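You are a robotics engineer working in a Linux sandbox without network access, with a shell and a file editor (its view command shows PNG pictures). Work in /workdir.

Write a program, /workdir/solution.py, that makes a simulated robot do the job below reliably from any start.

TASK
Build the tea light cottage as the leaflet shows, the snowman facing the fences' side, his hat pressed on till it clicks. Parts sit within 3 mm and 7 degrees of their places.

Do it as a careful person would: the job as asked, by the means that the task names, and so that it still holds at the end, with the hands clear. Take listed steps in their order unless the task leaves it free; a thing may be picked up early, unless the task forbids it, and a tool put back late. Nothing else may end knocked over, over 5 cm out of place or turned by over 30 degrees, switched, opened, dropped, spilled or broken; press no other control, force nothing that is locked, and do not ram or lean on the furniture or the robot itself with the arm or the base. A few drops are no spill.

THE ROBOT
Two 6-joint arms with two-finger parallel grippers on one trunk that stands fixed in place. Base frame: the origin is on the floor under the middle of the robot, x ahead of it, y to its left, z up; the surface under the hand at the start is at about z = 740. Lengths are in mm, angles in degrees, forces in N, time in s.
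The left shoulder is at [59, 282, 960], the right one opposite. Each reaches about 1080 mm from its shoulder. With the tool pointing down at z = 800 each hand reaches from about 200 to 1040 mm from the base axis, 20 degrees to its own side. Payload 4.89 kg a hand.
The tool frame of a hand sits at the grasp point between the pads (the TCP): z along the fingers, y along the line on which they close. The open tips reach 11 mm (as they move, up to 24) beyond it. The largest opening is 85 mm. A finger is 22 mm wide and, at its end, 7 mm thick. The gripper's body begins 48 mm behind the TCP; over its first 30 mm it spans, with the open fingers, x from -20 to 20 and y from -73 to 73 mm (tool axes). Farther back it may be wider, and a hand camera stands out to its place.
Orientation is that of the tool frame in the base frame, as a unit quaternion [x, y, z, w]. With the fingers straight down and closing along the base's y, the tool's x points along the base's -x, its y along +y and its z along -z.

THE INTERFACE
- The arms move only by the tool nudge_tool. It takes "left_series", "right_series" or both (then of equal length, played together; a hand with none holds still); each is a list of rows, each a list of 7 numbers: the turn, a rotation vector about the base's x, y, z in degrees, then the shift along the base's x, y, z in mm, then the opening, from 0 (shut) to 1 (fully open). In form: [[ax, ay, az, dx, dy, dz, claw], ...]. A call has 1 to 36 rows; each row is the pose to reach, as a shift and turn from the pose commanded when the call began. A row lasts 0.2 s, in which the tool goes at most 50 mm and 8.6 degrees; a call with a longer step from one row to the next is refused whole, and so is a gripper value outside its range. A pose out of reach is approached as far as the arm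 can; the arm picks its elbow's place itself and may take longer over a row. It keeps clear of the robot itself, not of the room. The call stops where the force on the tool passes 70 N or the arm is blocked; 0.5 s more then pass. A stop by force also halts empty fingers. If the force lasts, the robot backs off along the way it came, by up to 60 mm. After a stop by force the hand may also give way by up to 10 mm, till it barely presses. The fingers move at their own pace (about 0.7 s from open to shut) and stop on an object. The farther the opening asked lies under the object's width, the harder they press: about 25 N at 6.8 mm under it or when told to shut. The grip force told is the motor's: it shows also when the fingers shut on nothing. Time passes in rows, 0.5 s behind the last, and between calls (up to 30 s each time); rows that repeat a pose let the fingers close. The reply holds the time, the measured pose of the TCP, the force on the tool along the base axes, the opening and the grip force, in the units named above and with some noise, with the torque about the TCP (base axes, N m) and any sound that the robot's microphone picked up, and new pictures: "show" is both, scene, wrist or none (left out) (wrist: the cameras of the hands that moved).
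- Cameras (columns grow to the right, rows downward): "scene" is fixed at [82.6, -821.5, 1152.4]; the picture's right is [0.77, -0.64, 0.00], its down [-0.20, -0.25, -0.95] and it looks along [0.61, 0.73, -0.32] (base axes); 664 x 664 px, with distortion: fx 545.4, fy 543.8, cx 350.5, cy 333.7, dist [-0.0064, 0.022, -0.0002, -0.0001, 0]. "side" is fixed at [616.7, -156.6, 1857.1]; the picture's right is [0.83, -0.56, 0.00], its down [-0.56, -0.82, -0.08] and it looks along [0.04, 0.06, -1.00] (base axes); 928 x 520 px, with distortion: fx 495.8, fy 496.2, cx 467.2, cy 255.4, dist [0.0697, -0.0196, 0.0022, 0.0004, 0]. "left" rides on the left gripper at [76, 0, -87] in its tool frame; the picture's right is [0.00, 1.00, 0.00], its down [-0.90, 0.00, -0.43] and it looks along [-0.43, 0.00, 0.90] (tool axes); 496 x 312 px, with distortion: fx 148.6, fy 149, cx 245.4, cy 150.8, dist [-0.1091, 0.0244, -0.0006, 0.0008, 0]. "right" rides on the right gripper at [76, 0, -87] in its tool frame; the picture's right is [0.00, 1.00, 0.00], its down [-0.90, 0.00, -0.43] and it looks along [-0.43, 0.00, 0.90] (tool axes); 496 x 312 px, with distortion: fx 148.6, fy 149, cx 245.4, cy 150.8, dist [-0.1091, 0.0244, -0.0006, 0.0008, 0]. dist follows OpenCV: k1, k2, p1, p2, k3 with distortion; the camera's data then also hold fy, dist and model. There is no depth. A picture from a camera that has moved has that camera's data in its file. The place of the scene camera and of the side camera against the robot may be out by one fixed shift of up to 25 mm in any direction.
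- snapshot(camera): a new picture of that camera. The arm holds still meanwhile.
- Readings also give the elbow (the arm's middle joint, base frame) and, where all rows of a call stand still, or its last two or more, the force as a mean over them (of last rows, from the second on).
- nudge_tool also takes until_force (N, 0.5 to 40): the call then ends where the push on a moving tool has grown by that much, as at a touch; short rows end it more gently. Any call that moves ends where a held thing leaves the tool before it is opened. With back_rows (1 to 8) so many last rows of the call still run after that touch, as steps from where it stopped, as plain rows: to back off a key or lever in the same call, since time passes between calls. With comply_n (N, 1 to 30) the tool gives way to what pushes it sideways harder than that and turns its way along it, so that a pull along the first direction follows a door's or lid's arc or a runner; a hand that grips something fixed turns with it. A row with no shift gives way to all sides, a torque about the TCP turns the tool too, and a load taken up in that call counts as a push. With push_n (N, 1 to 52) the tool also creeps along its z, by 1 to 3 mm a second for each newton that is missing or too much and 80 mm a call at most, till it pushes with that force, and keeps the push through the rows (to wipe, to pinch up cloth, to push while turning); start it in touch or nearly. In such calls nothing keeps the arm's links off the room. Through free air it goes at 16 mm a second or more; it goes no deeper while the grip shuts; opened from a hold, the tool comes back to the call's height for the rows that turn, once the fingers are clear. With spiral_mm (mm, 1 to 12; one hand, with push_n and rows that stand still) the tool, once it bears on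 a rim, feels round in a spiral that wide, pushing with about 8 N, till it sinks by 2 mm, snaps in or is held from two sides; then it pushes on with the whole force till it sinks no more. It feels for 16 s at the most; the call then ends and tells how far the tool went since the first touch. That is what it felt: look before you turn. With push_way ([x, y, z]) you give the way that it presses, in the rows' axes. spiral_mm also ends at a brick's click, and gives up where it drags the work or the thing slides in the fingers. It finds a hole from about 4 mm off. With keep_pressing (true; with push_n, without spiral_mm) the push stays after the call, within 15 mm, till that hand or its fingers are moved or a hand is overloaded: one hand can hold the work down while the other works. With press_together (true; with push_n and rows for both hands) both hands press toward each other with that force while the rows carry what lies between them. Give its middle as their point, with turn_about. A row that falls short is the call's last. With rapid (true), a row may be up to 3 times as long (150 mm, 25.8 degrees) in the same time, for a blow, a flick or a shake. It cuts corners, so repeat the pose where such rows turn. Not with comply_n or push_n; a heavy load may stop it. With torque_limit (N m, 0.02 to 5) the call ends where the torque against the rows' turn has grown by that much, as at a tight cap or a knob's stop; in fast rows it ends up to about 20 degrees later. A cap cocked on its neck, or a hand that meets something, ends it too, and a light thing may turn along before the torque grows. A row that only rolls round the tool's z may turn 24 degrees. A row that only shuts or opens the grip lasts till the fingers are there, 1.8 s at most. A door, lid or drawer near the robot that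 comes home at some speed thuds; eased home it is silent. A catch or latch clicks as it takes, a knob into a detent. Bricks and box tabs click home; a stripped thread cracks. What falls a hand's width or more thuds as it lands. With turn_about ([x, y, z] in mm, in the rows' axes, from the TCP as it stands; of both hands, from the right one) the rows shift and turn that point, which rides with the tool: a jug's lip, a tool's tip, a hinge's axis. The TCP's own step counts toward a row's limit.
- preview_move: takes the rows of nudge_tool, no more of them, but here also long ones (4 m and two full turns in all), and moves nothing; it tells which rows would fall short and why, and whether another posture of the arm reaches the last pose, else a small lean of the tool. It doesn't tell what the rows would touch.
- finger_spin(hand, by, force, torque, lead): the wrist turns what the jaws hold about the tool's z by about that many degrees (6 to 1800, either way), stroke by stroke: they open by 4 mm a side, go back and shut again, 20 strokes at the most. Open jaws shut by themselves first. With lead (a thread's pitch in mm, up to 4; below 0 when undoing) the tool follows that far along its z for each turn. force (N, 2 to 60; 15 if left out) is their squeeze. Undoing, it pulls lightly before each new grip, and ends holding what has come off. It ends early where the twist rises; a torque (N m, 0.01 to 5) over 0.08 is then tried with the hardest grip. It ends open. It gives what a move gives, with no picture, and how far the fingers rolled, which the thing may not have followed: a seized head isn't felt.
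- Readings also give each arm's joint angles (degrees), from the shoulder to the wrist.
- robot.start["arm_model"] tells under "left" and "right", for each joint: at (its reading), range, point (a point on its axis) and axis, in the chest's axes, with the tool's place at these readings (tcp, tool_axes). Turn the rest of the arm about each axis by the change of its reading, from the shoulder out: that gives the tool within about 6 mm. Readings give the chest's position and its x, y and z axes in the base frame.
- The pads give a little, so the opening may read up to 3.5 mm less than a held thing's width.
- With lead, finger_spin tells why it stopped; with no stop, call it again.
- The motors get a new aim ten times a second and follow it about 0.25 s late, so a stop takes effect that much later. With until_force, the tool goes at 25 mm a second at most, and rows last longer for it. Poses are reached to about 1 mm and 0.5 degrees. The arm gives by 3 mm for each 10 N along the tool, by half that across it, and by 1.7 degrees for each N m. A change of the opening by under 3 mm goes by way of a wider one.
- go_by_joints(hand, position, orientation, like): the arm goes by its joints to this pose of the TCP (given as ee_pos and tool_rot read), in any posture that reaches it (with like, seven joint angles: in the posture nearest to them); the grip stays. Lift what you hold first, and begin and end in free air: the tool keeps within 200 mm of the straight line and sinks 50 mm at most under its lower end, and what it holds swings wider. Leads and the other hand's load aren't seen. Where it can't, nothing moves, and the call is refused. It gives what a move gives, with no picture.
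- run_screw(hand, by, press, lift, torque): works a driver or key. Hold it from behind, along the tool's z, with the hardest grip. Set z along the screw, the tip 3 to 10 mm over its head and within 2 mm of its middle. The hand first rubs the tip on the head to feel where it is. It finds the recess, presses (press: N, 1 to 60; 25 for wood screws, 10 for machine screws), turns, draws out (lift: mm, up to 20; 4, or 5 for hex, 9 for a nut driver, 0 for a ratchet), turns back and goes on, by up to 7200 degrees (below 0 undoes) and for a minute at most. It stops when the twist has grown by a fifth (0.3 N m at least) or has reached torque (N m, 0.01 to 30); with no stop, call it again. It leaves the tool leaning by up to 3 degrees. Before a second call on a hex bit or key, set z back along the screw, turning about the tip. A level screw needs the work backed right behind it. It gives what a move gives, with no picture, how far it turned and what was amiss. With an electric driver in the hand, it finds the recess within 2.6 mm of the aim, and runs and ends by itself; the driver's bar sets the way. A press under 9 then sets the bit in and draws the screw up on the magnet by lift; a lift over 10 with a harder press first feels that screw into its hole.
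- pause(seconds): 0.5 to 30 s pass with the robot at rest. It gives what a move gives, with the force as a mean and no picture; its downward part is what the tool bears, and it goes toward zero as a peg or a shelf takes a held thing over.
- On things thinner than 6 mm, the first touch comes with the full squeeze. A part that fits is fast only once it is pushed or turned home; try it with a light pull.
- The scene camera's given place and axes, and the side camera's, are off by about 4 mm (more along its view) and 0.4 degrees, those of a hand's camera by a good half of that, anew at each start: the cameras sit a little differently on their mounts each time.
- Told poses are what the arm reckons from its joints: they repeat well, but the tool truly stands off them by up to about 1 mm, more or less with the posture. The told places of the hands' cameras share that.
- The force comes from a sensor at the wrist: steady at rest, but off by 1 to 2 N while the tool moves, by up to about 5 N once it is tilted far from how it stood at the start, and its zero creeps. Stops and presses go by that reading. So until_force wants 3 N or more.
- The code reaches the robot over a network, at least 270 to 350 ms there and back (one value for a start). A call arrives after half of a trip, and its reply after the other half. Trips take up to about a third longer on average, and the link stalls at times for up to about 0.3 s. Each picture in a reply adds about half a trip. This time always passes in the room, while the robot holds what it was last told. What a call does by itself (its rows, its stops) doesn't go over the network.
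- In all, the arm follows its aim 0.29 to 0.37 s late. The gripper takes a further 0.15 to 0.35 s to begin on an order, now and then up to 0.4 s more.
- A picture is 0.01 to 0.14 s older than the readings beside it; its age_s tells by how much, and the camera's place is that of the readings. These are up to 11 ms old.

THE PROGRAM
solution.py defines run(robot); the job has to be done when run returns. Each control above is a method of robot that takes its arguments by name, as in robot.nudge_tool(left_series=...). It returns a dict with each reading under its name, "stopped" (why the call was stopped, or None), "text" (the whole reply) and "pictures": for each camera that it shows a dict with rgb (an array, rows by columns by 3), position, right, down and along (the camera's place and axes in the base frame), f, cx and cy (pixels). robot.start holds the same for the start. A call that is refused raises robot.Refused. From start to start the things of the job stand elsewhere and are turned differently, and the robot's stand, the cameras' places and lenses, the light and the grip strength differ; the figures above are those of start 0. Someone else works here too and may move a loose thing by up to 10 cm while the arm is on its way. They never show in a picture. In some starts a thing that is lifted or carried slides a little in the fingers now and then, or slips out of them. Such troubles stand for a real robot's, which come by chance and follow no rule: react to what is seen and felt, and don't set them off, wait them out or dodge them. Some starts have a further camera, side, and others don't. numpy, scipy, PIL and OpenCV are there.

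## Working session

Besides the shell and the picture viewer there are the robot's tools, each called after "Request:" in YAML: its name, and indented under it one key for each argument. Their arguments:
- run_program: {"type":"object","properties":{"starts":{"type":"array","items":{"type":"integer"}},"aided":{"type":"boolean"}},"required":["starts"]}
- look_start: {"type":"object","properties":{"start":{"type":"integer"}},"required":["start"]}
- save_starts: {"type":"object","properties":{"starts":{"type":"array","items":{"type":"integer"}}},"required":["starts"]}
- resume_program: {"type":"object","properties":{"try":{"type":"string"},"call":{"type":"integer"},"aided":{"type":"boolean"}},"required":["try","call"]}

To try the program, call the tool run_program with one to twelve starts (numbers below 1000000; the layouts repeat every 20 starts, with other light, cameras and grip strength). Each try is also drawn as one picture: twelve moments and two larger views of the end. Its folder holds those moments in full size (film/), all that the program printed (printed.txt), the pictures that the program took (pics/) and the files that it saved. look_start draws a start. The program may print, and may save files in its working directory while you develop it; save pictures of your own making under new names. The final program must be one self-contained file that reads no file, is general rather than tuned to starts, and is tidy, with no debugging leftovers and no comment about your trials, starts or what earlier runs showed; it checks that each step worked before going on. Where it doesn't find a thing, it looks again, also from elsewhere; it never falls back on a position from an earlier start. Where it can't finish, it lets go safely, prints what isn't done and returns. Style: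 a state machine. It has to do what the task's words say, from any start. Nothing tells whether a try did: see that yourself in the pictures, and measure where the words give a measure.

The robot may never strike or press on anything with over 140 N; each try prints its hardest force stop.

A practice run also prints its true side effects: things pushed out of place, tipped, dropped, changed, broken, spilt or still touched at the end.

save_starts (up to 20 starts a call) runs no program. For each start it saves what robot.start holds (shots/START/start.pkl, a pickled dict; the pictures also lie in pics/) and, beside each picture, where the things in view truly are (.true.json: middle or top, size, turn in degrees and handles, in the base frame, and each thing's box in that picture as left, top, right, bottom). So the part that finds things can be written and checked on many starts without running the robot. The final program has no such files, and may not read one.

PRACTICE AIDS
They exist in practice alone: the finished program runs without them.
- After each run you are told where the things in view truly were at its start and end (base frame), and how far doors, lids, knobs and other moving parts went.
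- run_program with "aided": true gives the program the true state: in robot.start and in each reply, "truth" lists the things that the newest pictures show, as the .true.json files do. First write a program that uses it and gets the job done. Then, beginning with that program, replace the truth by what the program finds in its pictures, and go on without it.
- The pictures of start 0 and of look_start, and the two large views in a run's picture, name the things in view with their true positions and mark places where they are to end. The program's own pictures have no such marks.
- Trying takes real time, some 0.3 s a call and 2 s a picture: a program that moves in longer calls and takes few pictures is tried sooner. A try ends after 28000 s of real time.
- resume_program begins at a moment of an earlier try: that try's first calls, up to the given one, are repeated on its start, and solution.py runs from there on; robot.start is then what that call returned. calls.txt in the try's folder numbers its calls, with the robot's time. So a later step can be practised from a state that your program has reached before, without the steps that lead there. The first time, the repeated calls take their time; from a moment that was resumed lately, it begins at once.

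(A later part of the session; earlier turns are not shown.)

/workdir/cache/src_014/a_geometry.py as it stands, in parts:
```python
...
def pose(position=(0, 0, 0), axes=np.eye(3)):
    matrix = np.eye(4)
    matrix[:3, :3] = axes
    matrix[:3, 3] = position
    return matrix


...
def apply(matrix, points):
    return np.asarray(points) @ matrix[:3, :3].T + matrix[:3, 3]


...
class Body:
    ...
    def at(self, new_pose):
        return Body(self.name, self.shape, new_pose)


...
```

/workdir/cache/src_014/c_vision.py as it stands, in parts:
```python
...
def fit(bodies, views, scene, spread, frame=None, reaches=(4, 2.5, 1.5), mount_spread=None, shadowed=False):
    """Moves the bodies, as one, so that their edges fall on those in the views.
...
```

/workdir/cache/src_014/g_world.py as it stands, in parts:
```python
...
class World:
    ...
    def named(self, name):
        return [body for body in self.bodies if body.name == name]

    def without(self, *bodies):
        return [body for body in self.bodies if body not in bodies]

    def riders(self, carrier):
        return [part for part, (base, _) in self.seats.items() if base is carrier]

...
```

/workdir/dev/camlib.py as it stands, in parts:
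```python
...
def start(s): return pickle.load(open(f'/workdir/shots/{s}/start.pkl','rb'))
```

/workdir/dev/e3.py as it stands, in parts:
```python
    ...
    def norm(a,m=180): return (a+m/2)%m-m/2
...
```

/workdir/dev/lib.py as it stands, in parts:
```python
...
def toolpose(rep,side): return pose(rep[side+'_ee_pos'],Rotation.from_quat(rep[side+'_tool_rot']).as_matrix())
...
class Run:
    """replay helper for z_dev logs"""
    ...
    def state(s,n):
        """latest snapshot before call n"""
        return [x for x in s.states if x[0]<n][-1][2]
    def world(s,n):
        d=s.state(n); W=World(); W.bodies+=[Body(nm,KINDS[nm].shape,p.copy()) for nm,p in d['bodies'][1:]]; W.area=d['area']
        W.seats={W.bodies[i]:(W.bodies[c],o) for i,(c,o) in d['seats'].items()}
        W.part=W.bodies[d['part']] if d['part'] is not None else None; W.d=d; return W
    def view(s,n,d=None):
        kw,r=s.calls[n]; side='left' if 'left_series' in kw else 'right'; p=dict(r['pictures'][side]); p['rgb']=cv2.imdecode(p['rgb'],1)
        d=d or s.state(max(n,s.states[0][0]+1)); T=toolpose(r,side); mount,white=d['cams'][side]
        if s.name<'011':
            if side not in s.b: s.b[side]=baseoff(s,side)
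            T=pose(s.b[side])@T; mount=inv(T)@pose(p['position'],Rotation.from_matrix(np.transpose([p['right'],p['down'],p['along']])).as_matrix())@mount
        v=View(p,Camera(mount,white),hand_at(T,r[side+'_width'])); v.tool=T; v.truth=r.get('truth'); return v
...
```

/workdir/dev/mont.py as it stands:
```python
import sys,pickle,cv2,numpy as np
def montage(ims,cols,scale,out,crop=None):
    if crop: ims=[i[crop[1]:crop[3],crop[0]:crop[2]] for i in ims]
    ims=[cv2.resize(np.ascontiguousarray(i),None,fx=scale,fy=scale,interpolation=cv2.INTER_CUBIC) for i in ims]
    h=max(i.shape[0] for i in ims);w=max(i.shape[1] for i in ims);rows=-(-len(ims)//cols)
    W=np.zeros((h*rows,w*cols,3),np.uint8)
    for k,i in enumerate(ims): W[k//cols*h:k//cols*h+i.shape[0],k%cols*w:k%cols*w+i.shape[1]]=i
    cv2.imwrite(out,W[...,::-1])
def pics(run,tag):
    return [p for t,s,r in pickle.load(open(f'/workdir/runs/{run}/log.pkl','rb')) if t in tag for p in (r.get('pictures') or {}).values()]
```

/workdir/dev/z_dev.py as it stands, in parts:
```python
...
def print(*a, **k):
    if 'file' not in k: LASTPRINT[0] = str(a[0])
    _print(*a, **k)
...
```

```bash
cd /workdir/dev; export OMP_NUM_THREADS=1 OPENBLAS_NUM_THREADS=1; cat > t56.py <<'E'
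"""place-fit variants vs landings"""
from lib import *
def placements(R):
    out=[]; cur=None
    for n,k,d in R.states:
        if k=='carry': cur=dict(hover=n,align=None,land=[])
        if k=='align' and cur and cur['align'] is None: cur['align']=n
        if k=='seat' and cur:
            # first seat after this carry
            if not cur['land']: out.append(cur)
            cur['land'].append((n,d))
    return out
def fitplace(W,v,names,start,spread,reaches=(3,2,1.5)):
    pl=W.named('plinth')[0]; D=start@inv(pl.pose)
    G=[b for b in [pl,*W.riders(pl)] if names is None or b.name in names]
    T=[b.at(D@b.pose) for b in G]
    W.part.pose=v.tool@inv(W.d['grip'])
    q=fit(T,[v],W.without(*G),spread,frame=pose(apply(start@W.d['offset'],(0,0,10))),reaches=reaches)
    return T[0].pose@inv(G[0].pose)@pl.pose,q
if __name__=='__main__':
  for name in sys.argv[1:]:
    R=Run(name); P0=R.world(22).named('plinth')[0].pose; print(name)
    for c in placements(R):
        W=R.world(c['hover']+1); nm=W.part.name
        if nm in('hat','chimney') or norm(W.d['goal'][:3,3]-(P0@W.d['offset'])[:3,3])>5: continue
        off=W.d['offset']; ref=P0@off
        n,d=c['land'][-1]; sd=d['side']; fin=inv(ref)@toolpose(R.calls[n][1],sd)@inv(d['grip'])
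        ok=fin[2,3]<4
        f=lambda P:'%5.1f%5.1f%5.1f'%tuple((inv(ref)@P@off)[:3,3])
        s=f"{nm[:6]:6}{sd[0]} land {('%5.1f%5.1f%5.1f'%tuple(fin[:3,3])) if ok else '     -         '} m{len(c['land'])-1} old {f(R.state(c['align']+1)['goal']@inv(off))}"
        for names in (('plinth',),('plinth','post')):
            P1,q1=fitplace(W,R.view(c['hover']),names,P0,(.8,.8,.3,.1,.1,.3))
            W2=R.world(c['align']+1); P2,q2=fitplace(W2,R.view(c['align']),names,P1,(.3,.3,.15,.05,.05,.15),(2,1.5))
            s+=f" | {f(P1)} >{f(P2)}"
        print(s,flush=True)
E
python3 t56.py 014_start9 014_start13 > /tmp/a.txt 2>&1 & python3 t56.py 014_start10 014_start15 014_start16 > /tmp/b.txt 2>&1; wait; cat /tmp/a.txt /tmp/b.txt
```

```text
014_start9
tea lir land   0.0  0.1  0.3 m0 old   0.3 -0.0  0.1 |   0.3  0.0  0.2 >  0.3 -0.1  0.1 |   0.3  0.0  0.2 >  0.3 -0.1  0.1
post  l land  -1.3 -0.1 -0.7 m0 old  -1.3  0.2  0.3 |  -1.2  0.3  0.2 > -1.4  0.1  0.2 |  -1.2  0.3  0.2 > -1.4  0.1  0.2
post  l land   0.3  1.7 -0.2 m0 old   0.2  1.2  0.1 |  -0.0  1.0  0.2 >  0.3  1.0  0.1 |  -0.1  1.1  0.1 >  0.3  1.2  0.0
post  l land   0.9 -0.2 -0.3 m0 old   0.7 -0.3  0.0 |   0.7 -0.2  0.2 >  0.6 -0.3  0.3 |   0.7 -0.3 -0.0 >  0.6 -0.3 -0.0
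post  r land   0.7 -0.6 -0.8 m0 old   0.3 -0.3 -0.7 |   0.4 -0.1  0.2 > -0.0 -0.0  0.2 |   0.4 -0.4 -0.4 >  0.1 -0.3 -0.6
windowl land   1.5 -0.6  0.7 m0 old   1.2 -0.6 -0.2 |   1.1 -1.1  0.0 >  1.2 -0.6  0.1 |   1.1 -0.9 -0.2 >  1.3 -0.4 -0.1
door gl land   0.9 -0.8  1.5 m2 old   1.0 -0.4  0.0 |   0.9 -0.2 -0.1 >  1.0 -0.4 -0.0 |   0.9 -0.2 -0.2 >  1.0 -0.4 -0.2
side wl land  -0.2  1.4  0.3 m0 old   0.3  1.3 -0.2 |   0.0  1.0 -0.1 >  0.1  0.9 -0.0 |   0.1  1.3 -0.2 >  0.2  1.3 -0.2
side wl land   0.4  1.5  0.6 m0 old   0.4  1.0 -0.0 |   0.5  0.6 -0.1 >  0.0  1.0 -0.2 |   0.5  0.8 -0.2 >  0.1  1.1 -0.3
snowmar land  -0.0 -0.3 -0.3 m0 old  -0.0 -0.4  0.5 |  -0.1 -0.3  0.1 > -0.2 -0.4  0.2 |  -0.1 -0.3  0.0 > -0.2 -0.4  0.1
roof  r land  -0.6 -0.5  1.1 m0 old  -0.0 -0.2  0.2 |  -0.5 -0.4 -0.0 > -0.0 -0.1  0.0 |  -0.5 -0.5 -0.0 >  0.0 -0.1  0.0
fir   r land  -0.7 -0.2 -1.0 m0 old  -0.5  0.1  0.8 |  -0.3  0.1  0.1 > -0.4  0.0  0.2 |  -0.3  0.1  0.1 > -0.4 -0.0  0.1
fir   r land  -0.2 -0.4 -0.7 m0 old   0.2 -0.2  0.6 |   0.1 -0.0  0.2 >  0.1  0.0  0.2 |   0.1 -0.0  0.2 >  0.1  0.0  0.2
fence l land      -          m4 old  -3.0  0.4 -0.9 |  -0.9 -0.3  0.2 > -1.0 -0.2  0.2 |  -1.2 -0.3  0.0 > -1.4 -0.2  0.0
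fence l land  -1.4  0.4  0.0 m2 old  -3.3  0.3 -1.2 |  -0.7 -0.3  0.2 > -0.9 -0.4  0.2 |  -1.1 -0.4 -0.1 > -1.3 -0.4 -0.1
fence r land  -0.2 -0.3 -0.6 m0 old  -0.3 -0.4 -0.5 |   0.0 -0.4  0.1 >  0.1 -0.6  0.1 |   0.1 -0.4  0.2 >  0.1 -0.5  0.2
014_start13
tea lir land   0.1  0.2  0.4 m0 old  -0.1 -0.1  0.1 |   0.0 -0.1 -0.0 > -0.1 -0.1  0.1 |   0.0 -0.1 -0.0 > -0.1 -0.1  0.1
post  l land  -0.8 -0.6 -0.6 m0 old  -0.4 -0.3  0.3 |  -0.2 -0.5  0.1 > -0.5 -0.1  0.2 |  -0.2 -0.5  0.1 > -0.5 -0.1  0.2
post  l land  -0.2  0.8 -0.4 m0 old  -0.3  0.3  0.3 |  -0.2  0.2  0.1 > -0.2  0.1  0.3 |  -0.3  0.2  0.0 > -0.3  0.2  0.2
post  l land   0.1  0.1  0.0 m0 old   0.2 -0.2  0.0 |   0.2 -0.2  0.2 >  0.1  0.0  0.4 |   0.2 -0.2  0.0 >  0.1 -0.0  0.0
post  l land   0.6 -0.4 -0.6 m0 old   0.3 -0.3 -0.4 |   0.5 -0.3  0.2 >  0.1 -0.4  0.1 |   0.4 -0.3 -0.2 >  0.0 -0.4 -0.4
windowl land  -1.1 -0.2  1.1 m0 old  -0.2  0.2 -0.2 |  -0.2  0.5 -0.1 > -0.1  0.0  0.0 |  -0.2  0.5 -0.2 > -0.1  0.0 -0.1
door gl land   0.5  0.4  0.9 m1 old  -0.2 -0.3 -0.2 |  -0.2 -0.3 -0.0 > -0.3 -0.2 -0.0 |  -0.2 -0.3 -0.2 > -0.3 -0.1 -0.2
side wl land   0.1  1.3  0.4 m0 old  -0.6  0.0 -0.2 |  -0.7 -0.2  0.0 > -0.6 -0.1  0.1 |  -0.7 -0.0 -0.2 > -0.6  0.1 -0.2
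side wl land  -0.5  0.3  0.4 m0 old  -0.5  0.0  0.5 |  -0.5 -0.5 -0.0 > -0.4 -0.0  0.0 |  -0.5 -0.3 -0.0 > -0.4  0.1 -0.0
snowmar land  -0.2 -0.6 -0.2 m0 old  -0.1 -0.4  0.3 |  -0.2 -0.3  0.2 > -0.0 -0.4  0.2 |  -0.2 -0.3  0.0 > -0.0 -0.4  0.0
roof  r land   0.6 -0.2  0.9 m0 old  -0.1  0.1  0.0 |  -0.3 -0.1  0.0 > -0.2  0.0  0.1 |  -0.3 -0.1  0.0 > -0.2 -0.0  0.1
fir   r land   0.1 -0.2 -0.8 m0 old  -0.2  0.0  1.3 |  -0.1  0.2  0.0 > -0.2 -0.0  0.1 |  -0.1  0.2  0.0 > -0.2 -0.0  0.1
fir   r land   0.2  0.0 -0.9 m0 old  -0.2 -0.1  0.4 |  -0.2 -0.4 -0.0 > -0.1 -0.1  0.0 |  -0.2 -0.3 -0.0 > -0.1 -0.1  0.0
fence r land      -          m1 old   2.3 -0.1 -1.2 |   0.3  0.2 -0.1 >  0.4  0.3 -0.1 |   0.6  0.2 -0.3 >  0.8  0.3 -0.4
fence r land      -          m0 old   2.8 -0.7 -1.4 |   0.3  0.1 -0.1 >  0.6 -0.1 -0.1 |   0.7  0.1 -0.3 >  1.0 -0.1 -0.3
014_start10
tea lir land  -0.6 -0.1  0.7 m0 old  -0.4 -0.1  0.4 |  -0.3  0.0  0.4 > -0.5 -0.2  0.3 |  -0.3  0.0  0.4 > -0.5 -0.2  0.3
post  l land   0.3 -0.0 -1.0 m0 old   0.0 -0.3  0.3 |   0.0 -0.4  0.1 > -0.1 -0.2  0.1 |   0.0 -0.4  0.1 > -0.1 -0.2  0.1
post  l land  -0.3 -0.5 -0.6 m0 old  -0.3  0.1  0.2 |  -0.4  0.0  0.3 > -0.2  0.2  0.3 |  -0.4  0.0  0.2 > -0.2  0.2  0.2
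post  l land  -0.6 -0.5 -0.5 m0 old  -0.2  0.3 -0.1 |  -0.2  0.3  0.3 > -0.2  0.3  0.4 |  -0.2  0.3  0.0 > -0.3  0.4  0.0
post  l land   0.3 -0.6  0.0 m0 old   0.2  0.3 -0.1 |   0.1  0.3  0.3 >  0.2  0.2  0.4 |   0.1  0.3 -0.0 >  0.2  0.3 -0.0
windowl land  -0.1 -0.0  0.6 m0 old   0.3 -0.1 -0.3 |   0.4 -0.0 -0.0 >  0.3  0.0 -0.0 |   0.4 -0.0 -0.1 >  0.4 -0.0 -0.1
door gl land  -0.7 -0.9 -7.7 m0 old  -0.4  0.1 -0.0 |  -0.4 -0.1 -0.1 > -0.5  0.3 -0.0 |  -0.4 -0.1 -0.2 > -0.5  0.3 -0.2
side wl land  -0.3 -0.5  0.7 m0 old  -0.3  0.0 -0.0 |  -0.3 -0.0 -0.1 > -0.4  0.1 -0.1 |  -0.3  0.1 -0.2 > -0.5  0.2 -0.2
side wl land  -0.4  0.1  0.3 m0 old  -0.4 -0.2  0.2 |  -0.4 -0.6  0.0 > -0.6  0.0  0.1 |  -0.3 -0.5  0.0 > -0.5  0.1  0.0
snowmal land   1.0 -0.7  0.0 m0 old   0.3 -1.0 -0.2 |   0.2 -1.2  0.0 >  0.2 -1.5 -0.0 |   0.2 -0.7 -0.4 >  0.1 -0.8 -0.3
roof  r land   0.2  0.6  1.1 m0 old   0.2  0.3 -0.1 |  -0.2  0.4 -0.0 > -0.1  0.1  0.1 |  -0.2  0.4 -0.0 > -0.1  0.1  0.1
fir   r land  -0.5 -0.3 -1.0 m0 old  -0.3 -0.9  1.3 |  -0.2 -0.0 -0.0 > -0.4 -0.1  0.0 |  -0.2 -0.0 -0.0 > -0.4 -0.1  0.0
fir   r land   0.1 -0.1 -0.4 m0 old  -0.1  0.1  0.7 |  -0.1  0.1  0.1 > -0.1  0.1  0.1 |  -0.1  0.1  0.1 > -0.1  0.1  0.1
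014_start15
tea lir land  -0.2 -0.2 -0.0 m0 old   0.0 -0.1  0.2 |   0.0  0.1  0.2 >  0.0 -0.3  0.1 |   0.0  0.1  0.2 >  0.0 -0.3  0.1
post  l land   0.9 -0.2 -0.6 m0 old   0.5 -0.3  0.3 |   0.5 -0.4  0.2 >  0.5 -0.3  0.2 |   0.5 -0.4  0.2 >  0.5 -0.3  0.2
post  l land  -0.8 -1.3 -0.4 m0 old  -0.6 -0.9  0.1 |  -0.4 -0.9  0.2 > -0.7 -0.8  0.3 |  -0.5 -0.9 -0.0 > -0.7 -0.9 -0.0
post  l land  -0.7  0.4 -0.6 m0 old  -1.4  0.7 -1.0 |  -0.9  0.5  0.0 > -1.0  0.3  0.1 |  -1.1  0.6 -0.5 > -1.4  0.4 -0.7
post  r land  -0.2  0.1 -0.6 m0 old  -0.1  0.2  0.2 |   0.3 -0.2 -0.1 > -0.0 -0.3 -0.1 |   0.9 -0.3 -0.5 >  1.1 -0.6 -0.6
post  l land   0.3  0.3 -0.2 m0 old   0.1  0.8 -0.2 |   0.0  0.7  0.3 > -0.1  0.6  0.3 |   0.1  0.8 -0.1 >  0.1  0.7 -0.1
windowl land  -0.2 -0.4  1.2 m0 old   0.5 -0.6 -0.0 |   0.5 -0.5  0.1 >  0.3 -0.5  0.2 |   0.5 -0.7 -0.0 >  0.5 -0.5  0.0
door gl land  -0.2 -0.4  0.9 m0 old   0.3 -0.5 -0.0 |   0.1 -0.8 -0.1 >  0.3 -0.4 -0.0 |   0.1 -0.7 -0.2 >  0.3 -0.4 -0.2
side wl land  -0.3  0.2  0.0 m0 old  -0.6 -0.5 -0.2 |  -0.6 -0.5 -0.0 > -0.6 -0.6  0.0 |  -0.6 -0.4 -0.2 > -0.7 -0.5 -0.2
side wl land  -0.5 -1.3 -0.3 m0 old  -0.8 -0.4  0.2 |  -0.7 -0.6  0.0 > -0.7 -0.5 -0.0 |  -0.8 -0.5 -0.1 > -0.8 -0.5 -0.2
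snowmar land  -0.4  0.0 -0.2 m0 old  -0.2 -0.5  0.4 |  -0.1 -0.4  0.2 > -0.2 -0.6  0.3 |  -0.1 -0.4  0.0 > -0.2 -0.6  0.1
roof  r land   0.7 -1.0  1.1 m0 old   0.4 -0.2 -0.1 |   0.1 -0.3 -0.0 > -0.1 -0.0  0.0 |   0.1 -0.3  0.0 > -0.0 -0.1  0.0
fir   r land   0.2  0.1 -0.9 m0 old   0.3 -0.2  0.7 |   0.2 -0.0  0.1 >  0.2 -0.1  0.2 |   0.2  0.1  0.1 >  0.2  0.0  0.1
fir   r land  -1.1  0.2 -1.4 m0 old  -0.2  0.1  0.3 |  -0.2  0.0  0.1 > -0.1 -0.0  0.1 |  -0.2  0.0  0.1 > -0.1 -0.0  0.1
fence r land   0.6 -0.1 -0.7 m0 old   0.5  0.4 -0.4 |  -0.1  0.3  0.1 >  0.0  0.4  0.1 |   0.0  0.3 -0.0 >  0.4  0.4 -0.0
fence r land   0.0  0.0 -0.1 m1 old   0.3  0.3 -0.2 |   0.2  0.3  0.1 >  0.1  0.4  0.1 |   0.2  0.3  0.1 >  0.1  0.4  0.1
014_start16
tea lir land  -0.4  0.3  0.8 m0 old  -0.2 -0.0  0.2 |  -0.1 -0.1  0.2 > -0.2 -0.1  0.2 |  -0.1 -0.1  0.2 > -0.2 -0.1  0.2
post  r land  -0.1  0.4 -0.4 m0 old   0.1  0.1  0.5 |   0.2  0.1  0.3 >  0.0  0.1  0.3 |   0.2  0.1  0.3 >  0.0  0.1  0.3
post  r land   0.4 -0.5 -0.7 m0 old   0.1 -0.2  0.0 |   0.1 -0.1  0.2 > -0.2 -0.2  0.3 |   0.3 -0.1 -0.1 > -0.1 -0.2 -0.1
post  l land   0.2 -0.2  0.2 m0 old  -0.2 -0.1 -1.0 |  -0.0 -0.2 -0.1 > -0.1 -0.1  0.1 |  -0.1 -0.4 -0.7 > -0.1 -0.3 -0.7
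post  l land  -0.3 -0.3 -0.5 m0 old  -0.0 -0.1 -0.2 |  -0.1 -0.2  0.3 > -0.1 -0.2  0.4 |  -0.0 -0.1 -0.1 > -0.0 -0.1 -0.1
windowl land  -0.5 -0.2  1.0 m0 old  -0.3 -0.2 -0.4 |  -0.4 -0.1 -0.0 > -0.3 -0.3  0.0 |  -0.5 -0.0 -0.2 > -0.3 -0.1 -0.2
door gl land  -0.1 -0.0  0.8 m0 old  -0.4 -0.6  0.1 |  -0.3 -0.8  0.0 > -0.4 -0.8  0.1 |  -0.4 -0.6 -0.1 > -0.4 -0.5 -0.0
side wl land  -0.4 -0.1  0.7 m0 old  -0.4 -0.1 -0.1 |  -0.4 -0.1  0.0 > -0.3 -0.2  0.1 |  -0.4 -0.0 -0.1 > -0.3 -0.1 -0.1
side wl land  -0.1  0.0  2.2 m0 old  -0.2  0.2  0.1 |  -0.2  0.1  0.1 > -0.2  0.2  0.1 |  -0.2  0.1  0.0 > -0.2  0.1  0.0
snowmar land  -0.1  0.7 -0.5 m0 old   0.1  0.1  0.0 |   0.0  0.0  0.1 >  0.2  0.3  0.1 |   0.1 -0.1 -0.6 >  0.2  0.1 -0.4
roof  r land   0.1  0.4  1.3 m0 old   0.3 -0.0  0.2 |   0.6 -0.2  0.1 >  0.4 -0.0  0.1 |   0.6 -0.2  0.1 >  0.4 -0.0  0.1
fir   r land   0.4  0.2 -1.0 m0 old   0.6 -0.3  0.9 |   0.4 -0.1  0.1 >  0.5 -0.1  0.2 |   0.4 -0.1  0.1 >  0.5 -0.1  0.2
fir   r land   0.1  0.0 -0.8 m0 old   0.2  0.4  0.4 |   0.3  0.3  0.2 >  0.1  0.4  0.2 |   0.3  0.3  0.1 >  0.0  0.3  0.2
fence r land   0.1  0.3 -0.2 m0 old   0.3  0.3 -0.2 |  -0.0  0.1  0.2 >  0.1  0.2  0.2 |   0.2  0.2  0.0 >  0.3  0.2  0.1
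fence r land   0.2  0.3 -0.5 m0 old   0.0  0.1  0.4 |  -0.1  0.1  0.2 > -0.1  0.1  0.2 |  -0.1 -0.0  0.2 > -0.0 -0.0  0.2
```

```bash
cd /workdir && wc -l src/*.py && cat mk.sh && cat src/a_geometry.py src/b_models.py
```

```text
  223 src/a_geometry.py
  243 src/b_models.py
  261 src/c_vision.py
  253 src/d_search.py
  196 src/e_arm.py
  135 src/f_plan.py
  174 src/g_world.py
  447 src/h_build.py
 1932 total
#!/bin/bash
cd /workdir
if [ "$1" = final ]; then cat src/*.py > solution.py; else cat src/*.py dev/z_dev.py > solution.py; fi
python3 -c "import ast;ast.parse(open('/workdir/solution.py').read())" && wc -l solution.py
"""Builds the tea light cottage of the leaflet with two arms and their hand cameras.

Every thing is modelled as a union of convex pieces. The models are found and fitted in the
pictures, and they serve to plan grips and paths that touch nothing else. A state machine takes
each part through finding, picking, aligning, seating and checking. Units: mm, degrees, N.
"""
import functools
import itertools
import re
from dataclasses import dataclass, field, replace
from enum import Enum, auto

import cv2
import numpy as np
from numpy.linalg import inv, norm
from scipy.spatial import ConvexHull
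from scipy.spatial.transform import Rotation

# ------------------------------------------------------------------------------------- poses

X, Y, Z = np.eye(3)


def pose(position=(0, 0, 0), axes=np.eye(3)):
    matrix = np.eye(4)
    matrix[:3, :3] = axes
    matrix[:3, 3] = position
    return matrix


def shift(x=0.0, y=0.0, z=0.0):
    return pose((x, y, z))


def turn(axis, degrees=1.0):
    return pose(axes=Rotation.from_rotvec(np.multiply(axis, degrees), degrees=True).as_matrix())


def about(point, motion):
    return pose(point) @ motion @ pose(np.negative(point))


def apply(matrix, points):
    return np.asarray(points) @ matrix[:3, :3].T + matrix[:3, 3]


def rotation_vector(matrix):
    return Rotation.from_matrix(matrix[:3, :3]).as_rotvec(degrees=True)


def twist(values):
    """The pose for three shifts and a rotation vector."""
    return pose(values[:3]) @ turn(values[3:])


def between(first, second):
    error = inv(first) @ second
    return first @ twist(np.r_[error[:3, 3], rotation_vector(error)] / 2)


def heading(matrix):
    return np.degrees(np.arctan2(matrix[1, 0], matrix[0, 0]))


def lean(matrix):
    return np.degrees(np.arccos(np.clip(matrix[2, 2], -1, 1)))


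def unit(vectors):
    return vectors / (norm(vectors, axis=-1, keepdims=True) + 1e-12)


# ------------------------------------------------------------------------------------ solids

def box(x, y, z):
    """Corners of a box; each extent is a pair of limits or a half size."""
    limits = [(-span, span) if np.isscalar(span) else span for span in (x, y, z)]
    return np.array(list(itertools.product(*limits)), float)


def plate(outline, half_thickness):
    return np.array([(x, y, z) for x, z in outline for y in (-half_thickness, half_thickness)])


def lathe(profile, sides=20):
    angles = np.arange(sides) * 2 * np.pi / sides
    swell = 2 / (1 + np.cos(np.pi / sides))
    return np.array([(r * swell * np.cos(a), r * swell * np.sin(a), z)
                     for r, z in profile for a in angles])


def mirrored(outline):
    return [(sign * x, z) for x, z in outline for sign in (-1, 1)]


class Shape:
    """A union of convex pieces, each given as (corners, colour) or (corners, colour, top's)."""

    def __init__(self, pieces):
        planes, colours, edges, edge_faces, triangles, triangle_faces = [], [], [], [], [], []
        self.source, self.pieces = pieces, []
        for corners, *names in pieces:
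            hull = ConvexHull(corners)
            faces, face_of = np.unique(hull.equations.round(5) + 0.0, axis=0, return_inverse=True)
            face_of = face_of.ravel() + len(planes)
            for k, j in zip(*np.nonzero(face_of[:, None] < face_of[hull.neighbors])):
                edges.append(corners[np.delete(hull.simplices[k], j)])
                edge_faces.append((face_of[k], face_of[hull.neighbors[k, j]]))
            self.pieces.append(np.arange(len(faces)) + len(planes))
            planes.extend(faces)
            colours.extend(COLOUR_NAMES.index(names[-1 if face[2] > 0.7 else 0]) for face in faces)
            triangles.extend(corners[hull.simplices])
            triangle_faces.extend(face_of)
        self.normals, self.offsets = np.array(planes)[:, :3], np.array(planes)[:, 3]
        self.colours = np.array(colours)
        self.edges, self.edge_faces = np.array(edges), np.array(edge_faces)
        self.creased = self.normals[self.edge_faces].prod(1).sum(1) < 0.85
        self.triangles, self.triangle_faces = np.array(triangles), np.array(triangle_faces)
        self.hubs = np.array([(piece[0].min(0) + piece[0].max(0)) / 2 for piece in pieces])
        self.spans = np.array([norm(piece[0] - hub, axis=1).max()
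                               for piece, hub in zip(pieces, self.hubs)])
        corners = np.vstack([piece[0] for piece in pieces])
        self.corners = corners[ConvexHull(corners).vertices]
        self.middle, self.half = (corners.min(0) + corners.max(0)) / 2, np.ptp(corners, axis=0) / 2
        self.radius = norm(corners - self.middle, axis=1).max()

    def cast(self, eye, rays):
        """Per ray from the eye: the inverse range of the first hit (0: none) and its face."""
        nearness, face = np.zeros(len(rays)), np.zeros(len(rays), int)
        gaps = -(self.normals @ eye + self.offsets) + 1e-9
        scaled = self.normals / gaps[:, None]
        for faces, passing in zip(self.pieces, rays_passing(eye, rays, self.hubs, self.spans)):
            index = np.flatnonzero(passing)
            front, back = faces[gaps[faces] < 0], faces[gaps[faces] > 0]
            if len(index) and len(front):
                entries = scaled[front] @ rays[index].T
                entry = entries.min(0)
                hit = entry > np.maximum((scaled[back] @ rays[index].T).max(0), nearness[index])
                nearness[index[hit]] = entry[hit]
                face[index[hit]] = front[entries[:, hit].argmin(0)]
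        return nearness, face

    def distance(self, points):
        """A lower bound on each point's distance from the shape, negative inside it."""
        heights = self.normals @ points.T + self.offsets[:, None]
        return np.min([heights[faces].max(0) for faces in self.pieces], axis=0)

    def skin(self):
        """Points strewn over the outer surface, their faces and the area that each stands for."""
        random = np.random.default_rng(0)
        a, b, c = self.triangles.transpose(1, 0, 2)
        areas = norm(np.cross(b - a, c - a), axis=1) / 2
        odds = areas * RARITY[self.colours[self.triangle_faces]]
        pick = random.choice(len(areas), 4000, p=odds / odds.sum())
        points = (random.dirichlet((1, 1, 1), len(pick))[..., None] * self.triangles[pick]).sum(1)
        faces = self.triangle_faces[pick]
        outer = self.distance(points + 0.02 * self.normals[faces]) > 0
        return points[outer], faces[outer], (odds.sum() * areas / odds)[pick][outer] / len(pick)

    def frame(self):
        """Points along all the edges, for tests of clearance."""
        points = np.vstack([np.linspace(a, b, min(int(norm(b - a) / 5), 40) + 2) for a, b in self.edges])
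        points = points[self.distance(points) > -0.3]
        return points[np.unique((points / 2.5).round(), axis=0, return_index=True)[1]]


def rays_passing(eye, rays, hubs, spans):
    """For each ball, which of the unit rays pass through it."""
    ways = hubs - eye
    tangents = (ways ** 2).sum(1) - spans ** 2
    return ways @ rays.T > np.where(tangents > 0, np.sqrt(np.abs(tangents)), -1e9)[:, None]


@dataclass(eq=False)
class Body:
    name: str
    shape: Shape
    pose: np.ndarray

    @property
    def middle(self):
        return apply(self.pose, self.shape.middle)

    @property
    def corners(self):
        return apply(self.pose, self.shape.corners)

    def at(self, new_pose):
        return Body(self.name, self.shape, new_pose)


def gap(body, obstacles, enough=15.0):
    """A lower bound on the body's distance from the obstacles, up to what is enough."""
    middle = body.middle
    for other in obstacles:
        if enough > -3 and norm(other.middle - middle) < body.shape.radius + other.shape.radius + enough:
            for first, second in ((body, other), (other, body)):
                points = apply(inv(second.pose) @ first.pose, first.shape.frame)
                near = (np.abs(points - second.shape.middle) < second.shape.half + enough).all(1)
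                if near.any():
                    enough = min(enough, second.shape.distance(points[near]).min())
    return enough


def trace(bodies, eye, rays):
    """Per ray: inverse range, index of the body hit (-1: none), colour class and shaded colour."""
    nearness, owner = np.zeros(len(rays)), np.full(len(rays), -1)
    colour, upness = np.zeros(len(rays), int), np.ones(len(rays))
    passes = rays_passing(eye, rays, np.array([body.middle for body in bodies]),
                          np.array([body.shape.radius for body in bodies]))
    for k, (body, passing) in enumerate(zip(bodies, passes)):
        index = np.flatnonzero(passing)
        if len(index):
            near, face = body.shape.cast(apply(inv(body.pose), eye), rays[index] @ body.pose[:3, :3])
            hit = near > nearness[index]
            index, face = index[hit], face[hit]
            nearness[index], owner[index], colour[index] = near[hit], k, body.shape.colours[face]
            upness[index] = body.shape.normals[face] @ body.pose[2, :3]
    shade = np.maximum(1 - RELIEF[colour] * (1 - upness), 0.45)
    return nearness, owner, colour, ALBEDO[colour] * shade[:, None]


# ------------------------------------------------------------------------------------ models

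# Colours as a camera shows a level face, with the table's own colour as the unit.
COLOURS = {
    'table': (1.0, 1.0, 1.0), 'snow': (1.07, 1.09, 1.13), 'white': (1.13, 1.11, 1.08),
    'cream': (1.17, 1.13, 1.05), 'wood': (0.7, 0.57, 0.42), 'peg': (1.05, 0.9, 0.71),
    'brown': (0.52, 0.39, 0.28), 'hole': (0.24, 0.2, 0.15), 'red': (0.78, 0.23, 0.23),
    'green': (0.35, 0.5, 0.36), 'black': (0.26, 0.26, 0.26), 'brass': (0.92, 0.77, 0.42),
    'flame': (1.32, 1.05, 0.6), 'carrot': (0.85, 0.5, 0.31), 'plaid': (0.78, 0.73, 0.72),
    'paper': (1.2, 1.17, 1.12), 'grey': (0.85, 0.85, 0.85), 'pink': (0.96, 0.72, 0.7),
    'hand': (0.24, 0.24, 0.24), 'snowball': (0.99, 0.97, 0.94), 'scarf': (0.54, 0.17, 0.17)}
COLOUR_NAMES = list(COLOURS)
ALBEDO = np.array(list(COLOURS.values()))
RELIEF = np.array([0.17 if name == 'snowball' else 0.37 for name in COLOURS])  # how much darker a side is
RARITY = np.array([{'hole': 12, 'brass': 4, 'flame': 4, 'carrot': 8, 'scarf': 4, 'peg': 2, 'paper': 1e-6}.get(name, 1)
                   for name in COLOURS])
PLAIN = ~np.isin(COLOUR_NAMES, ('plaid', 'paper', 'grey', 'pink', 'hand'))

TABLE_Z, TABLE_WIDTH = 740.0, 1220.0
PLINTH, TRAY = 20.0, 16.0  # their thickness
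SOCKET = 10.0  # how deep a peg or tab sits in them
SOCKETS = {'post': (5.5, 5.5), 'snowman': (5.5, 5.5), 'fir': (8.5, 4.5), 'fence': (15.5, 3.5),
           'side wall': (34.5, 3.5), 'door gable': (39.5, 3.5), 'window gable': (39.5, 3.5)}


def spot(x, y, z=-SOCKET, degrees=0):
    return shift(x, y, z) @ turn(Z, degrees)


# The leaflet's steps in their order: each part and its place on the plinth, whose front is -y.
STEPS = [('tea light', spot(0, 22, 0)),
         ('post', spot(-45, -18)), ('post', spot(45, -18, degrees=90)),
         ('post', spot(45, 62, degrees=180)), ('post', spot(-45, 62, degrees=270)),
         ('window gable', spot(0, 62, 0)), ('door gable', spot(0, -18, 0)),
         ('side wall', spot(-45, 22, 0, 90)), ('side wall', spot(45, 22, 0, 90)),
         ('snowman', spot(95, -18)), ('hat', spot(95, -18, 44)),
         ('roof', spot(0, 22, 122)), ('chimney', spot(0, 22, 138.5)),
         ('fir', spot(-100, 45)), ('fir', spot(100, 45)),
         ('fence', spot(-88, -70)), ('fence', spot(88, -70))]
SLOTS = {
    'small tray': [('post', spot(x, -80)) for x in (-93, -31, 31, 93)] + [
        ('side wall', spot(-60, 10)), ('side wall', spot(60, 10)),
        ('window gable', spot(-60, 85)), ('door gable', spot(60, 85))],
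    'large tray': [('snowman', spot(-115, 100))] + [
        (name, spot(x, 85, degrees=90))
        for name, x in (('fence', -60), ('fence', -5), ('fir', 55), ('fir', 115))]}


def plinth_pieces():
    arc = [(125.7 + 9 * np.cos(a), 76.7 + 9 * np.sin(a)) for a in np.linspace(0, np.pi / 2, 5)]
    slab = [(sx * x, sy * y, z) for x, y in arc for sx, sy, z in box(1, 1, (-PLINTH, 0))]
    holes = [apply(place, box(*SOCKETS[name], (SOCKET - 1, SOCKET + 0.05)))
             for name, place in STEPS if place[2, 3] < 0]
    ring = apply(STEPS[0][1], lathe([(20, 0), (23, 0), (20, 5), (23, 5)], 16)).reshape(4, 16, 3)
    return ([(np.array(slab), 'wood', 'snow')] + [(hole, 'hole') for hole in holes]
            + [(ring[:, [k - 1, k]].reshape(-1, 3), 'brass') for k in range(16)])


def tray_pieces(half_length, half_width, slots):
    return [(box(half_length, half_width, (-TRAY, 0)), 'wood')] + [
        (apply(slot, box(*SOCKETS[name], (SOCKET - 1, SOCKET + 0.05))), 'hole') for name, slot in slots]


def leaflet_pieces():
    """The leaflet leans back along +x on its stand; its boldest pictures help to find it."""
    pictures = [((-174, -66), (18, 87), 'grey'), ((-148, -90), (36, 86), 'plaid'),
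                ((30, 55), (40, 67), 'red'), ((13, 39), (51, 84), 'plaid'),
                ((58, 68), (58, 76), 'green'), ((1, 13), (43, 62), 'green'),
                ((65, 84), (38, 49), 'brown'), ((16, 35), (26, 37), 'brown'),
                ((168, 200), (128, 168), 'pink'), ((88, 120), (113, 168), 'pink'),
                ((-94, -70), (218, 249), 'red'), ((-176, -149), (214, 245), 'pink'),
                ((-87, -72), (136, 149), 'red'), ((74, 88), (138, 152), 'black'),
                ((44, 59), (172, 187), 'black'), ((-78, 196), (282, 301), 'grey')]
    return [(plate([(3.5, 6), (153.5, 266), (220, 0), (8, 0)], 210), 'paper')] + [
        (apply(turn(Y, 30), box((-0.3 - 0.01 * k, 1), y, z)), colour)
        for k, (y, z, colour) in enumerate(pictures)]


def post_pieces():
    body = (10, 86)
    return [(box(5, 5, (0, 10)), 'peg'), (box((-10, 5.3), (-10, 5.3), body), 'white'),
            (box((5, 10), (-10, -3.4), body), 'white'), (box((-10, -3.4), (5, 10), body), 'white'),
            (box((3.4, 10), (3.4, 10), body), 'white')]


def panel(half_width, height, opening, sill, lintel):
    """A board with an opening in its middle."""
    return [box((-half_width, -opening), 3, (0, height)), box((opening, half_width), 3, (0, height)),
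            box(opening, 3, (0, sill)), box(opening, 3, (lintel, height))]


def mullions(opening, sill, lintel):
    return [box(1.2, 3, (sill, lintel)), box(opening, 3, 1.2) + (0, 0, (sill + lintel) / 2)]


def wall_pieces():
    return [(piece, 'red') for piece in panel(34, 78, 14, 23, 57) + mullions(14, 23, 57)]


def gable_pieces(door):
    peak = plate(mirrored([(39, 89)]) + [(0, 122)], 3)
    pieces = panel(39, 89, 13, 10, 55) if door else panel(39, 89, 15, 39, 73) + mullions(15, 39, 73)
    return [(piece, 'red') for piece in pieces + [peak]]


def fence_pieces():
    picket = plate(mirrored([(5, 11), (5, 39)]) + [(0, 45)], 3)
    pieces = [box(15, 3, (0, 11)), box(33, 3, (11, 18)), box(33, 3, (28, 34))]
    return [(piece, 'brown') for piece in pieces + [picket + (14 * k, 0, 0) for k in range(-2, 3)]]


def fir_pieces():
    tiers = [[(8, 0), (8, 10)], [(11, 10), (11, 19.5)], [(26, 19.5), (15.2, 46.5)],
             [(20.8, 46.5), (9.7, 71)], [(13.7, 71), (0.1, 101)]]
    return [(plate(mirrored(tier), 4), 'green') for tier in tiers]


def snowman_pieces():
    """The snowman faces along -y."""
    coal = lathe([(0.8, -1.3), (1.5, 0), (0.8, 1.3)], 6)
    nose = apply(turn(X, 90), lathe([(2.3, 10.5), (0.4, 17.5)], 8)) + (0, 0, 46)
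    spots = [(-4, -10.9, 49.5), (4, -10.9, 49.5), (0, -16, 26), (0, -16, 19)]
    return [(box(5, 5, (0, 10)), 'peg'), (lathe([(3, 53), (3, 60), (2, 61)], 10), 'peg'),
            (lathe([(11, 10), (16, 15), (16, 31), (9.5, 38.5)]), 'snowball'),
            (lathe([(9.5, 38.5), (11.5, 41.5), (11.5, 50.5), (7.8, 54)]), 'snowball'),
            (lathe([(12, 37.2), (12, 40.1)]), 'scarf'), (nose, 'carrot'),
            *((coal + place, 'black') for place in spots)]


def roof_pieces():
    """The ridge runs along y; the origin lies where the two undersides meet."""
    slabs = [plate([(0, 0), (side * 68.5, -57.5), (side * 71.7, -53.7), (side * 3.2, 3.8)], 62)
             for side in (-1, 1)]
    return [(slab, 'white', 'plaid') for slab in slabs] + [
        (box(7, 62, (1, 16.5)), 'white'), (box(4, 4, (16, 29)), 'peg'),
        (plate([(0, 0), (-19, -16), (19, -16)], 35), 'wood')]


def chimney_pieces():
    return [(box(10, 10, (0, 24)), 'red'), (box(12, 12, (24, 29)), 'white'),
            (box(4.4, 4.4, (-0.05, 29.05)), 'hole')]


def light_pieces():
    return [(lathe([(19, 0), (19, 15.5)], 24), 'cream'),
            (lathe([(2.6, 15), (4.3, 23), (3.1, 27), (0.5, 34)], 8), 'flame')]


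def hat_pieces():
    return [(lathe([(14, 0), (14, 2.3)]), 'black'), (lathe([(9, 2), (9, 19)]), 'black')]


OPEN = 85  # the gripper's largest opening


def fingertip(opening):
    """How far the fingertips reach beyond the TCP."""
    return np.sqrt(57.15 ** 2 - (opening / 2 - 4.9) ** 2) - 32.5


@functools.lru_cache(maxsize=None)
def hand_shape(opening):
    """The gripper with its camera and the wrist's end, in the tool frame."""
    inner, tip = opening / 2, fingertip(opening)
    closure = np.radians(46) * (1 - opening / OPEN)
    knuckle = (inner + 25.5, tip - 50.5)
    crank = (30.6 + 31.7 * np.cos(closure - 0.12), -83.5 + 31.7 * np.sin(closure - 0.12))

    def link(half_width, radius, *joints):
        rim = lathe([(radius, -half_width), (radius, half_width)], 8)[:, [2, 0, 1]]
        return np.vstack([rim + (0, *joint) for joint in joints])

    finger = [box(11, (inner, inner + 6.6), (tip - 37.5, tip)),
              np.vstack([box(7.5, (inner + 6, inner + 13), (tip - 42, tip - 12)),
                         box(7.5, (inner + 6, inner + 8.5), (tip - 12, tip - 4))]),
              link(13.5, 6.5, (inner + 7.5, tip - 44), knuckle), link(15, 7, knuckle, crank),
              link(19.5, 6.5, (inner + 7.5, tip - 44), (13.2, -77.5)), link(12, 8, crank, (30.6, -83.5))]
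    body = [np.vstack([box(14, 21, (-66, -65)), box(31, 43, (-100, -82)), box(37.5, 38, (-140, -110))]),
            lathe([(40, -200), (40, -130)], 10), box((-54, -28), 18, (-135, -77))]
    camera = [box((66, 102), 22, (-122, -79)), box((30, 80), 10, (-150, -110))]
    pieces = finger + [piece * (1, -1, 1) for piece in finger] + body + camera
    return Shape([(piece, 'hand') for piece in pieces])


@dataclass
class Pinch:
    """Where pads can hold a part: the point between them, their directions about z, the width."""
    point: tuple
    headings: tuple
    width: float
    depths: tuple  # how far the fingertips may reach beyond the point, the best first
    cost: float = 0.0


@dataclass(eq=False)
class Kind:
    """A sort of thing: its shape, how it can stand and how it can be held."""
    name: str
    shape: Shape
    symmetry: int = 1  # how many turns about z leave it the same
    lookalikes: int = 1  # how many turns about z leave it nearly the same
    swivel: float = 180  # how far it may be turned from facing the robot
    slotted: bool = False  # comes in a tray's slot
    entry: float = 0.0  # how far above its place it meets what guides it there
    pinches: tuple = ()
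    foot: tuple = (5, 5)  # half the length and width of what has to go in
    play: float = 0.8  # how far that may be off to each side
    doubt: float = 0.4  # by how many degrees its measured heading is typically off
    faced: bool = False  # its heading shows only from the front, which is -y


FLAT, EDGE, SQUARE, ROUND = (0,), (90,), (0, 90), tuple(range(0, 180, 15))
GABLE_PINCHES = (Pinch((0, 0, 104), FLAT, 6, (14, 8)), Pinch((0, 0, 72), EDGE, 78, (3, -3, -6), 3))
KINDS = {kind.name: kind for kind in (
    Kind('plinth', Shape(plinth_pieces()), lookalikes=2),
    Kind('large tray', Shape(tray_pieces(140, 135, SLOTS['large tray'])), lookalikes=4),
    Kind('small tray', Shape(tray_pieces(125, 125, SLOTS['small tray'])), lookalikes=4),
    Kind('leaflet', Shape(leaflet_pieces()), swivel=4),
    Kind('tea light', Shape(light_pieces()), 24, entry=5, play=1.0, foot=(0, 0),
         pinches=(Pinch((0, 0, 11), ROUND, 38, (3, 0, -3)),)),
    Kind('post', Shape(post_pieces()), lookalikes=4, slotted=True, entry=SOCKET,
         pinches=(Pinch((0, 0, 72), SQUARE, 20, (12, 6, 0)), Pinch((0, 0, 45), SQUARE, 20, (6, 0), 2))),
    Kind('window gable', Shape(gable_pieces(door=False)), 2, slotted=True, entry=76, foot=(39, 3),
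         pinches=GABLE_PINCHES),
    Kind('door gable', Shape(gable_pieces(door=True)), 2, slotted=True, entry=76, foot=(39, 3),
         pinches=GABLE_PINCHES),
    Kind('side wall', Shape(wall_pieces()), 2, slotted=True, entry=76, foot=(34, 3),
         pinches=(Pinch((0, 0, 68), FLAT, 6, (10, 5)), Pinch((0, 0, 58), EDGE, 68, (3, -3, -6), 3))),
    Kind('snowman', Shape(snowman_pieces()), lookalikes=18, entry=SOCKET, doubt=3, faced=True,
         pinches=(Pinch((0, 0, 24), ROUND[3:-2], 32, (7, 3)), Pinch((0, 0, 47), ROUND[4:-3], 23, (5, 2), 1))),
    Kind('hat', Shape(hat_pieces()), 24, entry=7, foot=(0, 0),
         pinches=(Pinch((0, 0, 12), ROUND, 18, (7, 3, -1)),)),
    Kind('roof', Shape(roof_pieces()), 2, entry=16, foot=(19, 35), play=1.4,
         pinches=tuple(Pinch((0, y, 9), EDGE, 14, (6, 3, 0), abs(y) / 20) for y in (0, -25, 25))),
    Kind('chimney', Shape(chimney_pieces()), 4, entry=12.5, foot=(4, 4),
         pinches=(Pinch((0, 0, 22), SQUARE, 24, (10, 5, 0)),)),
    Kind('fir', Shape(fir_pieces()), 2, slotted=True, entry=SOCKET, foot=(8, 4),
         pinches=(Pinch((0, 0, 72), FLAT, 8, (12, 5)), Pinch((0, 0, 46.5), EDGE, 41.6, (3, -2, -5), 3))),
    Kind('fence', Shape(fence_pieces()), 2, slotted=True, entry=SOCKET, foot=(15, 3),
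         pinches=(*(Pinch((x, 0, 33), FLAT, 6, (12, 6), abs(x) / 28) for x in (0, -14, 14)),
                  Pinch((0, 0, 30), EDGE, 66, (3, -3, -6), 3))))}
TABLE = Shape([(box(1500, 1500, (-30, 0)), 'table')])
```

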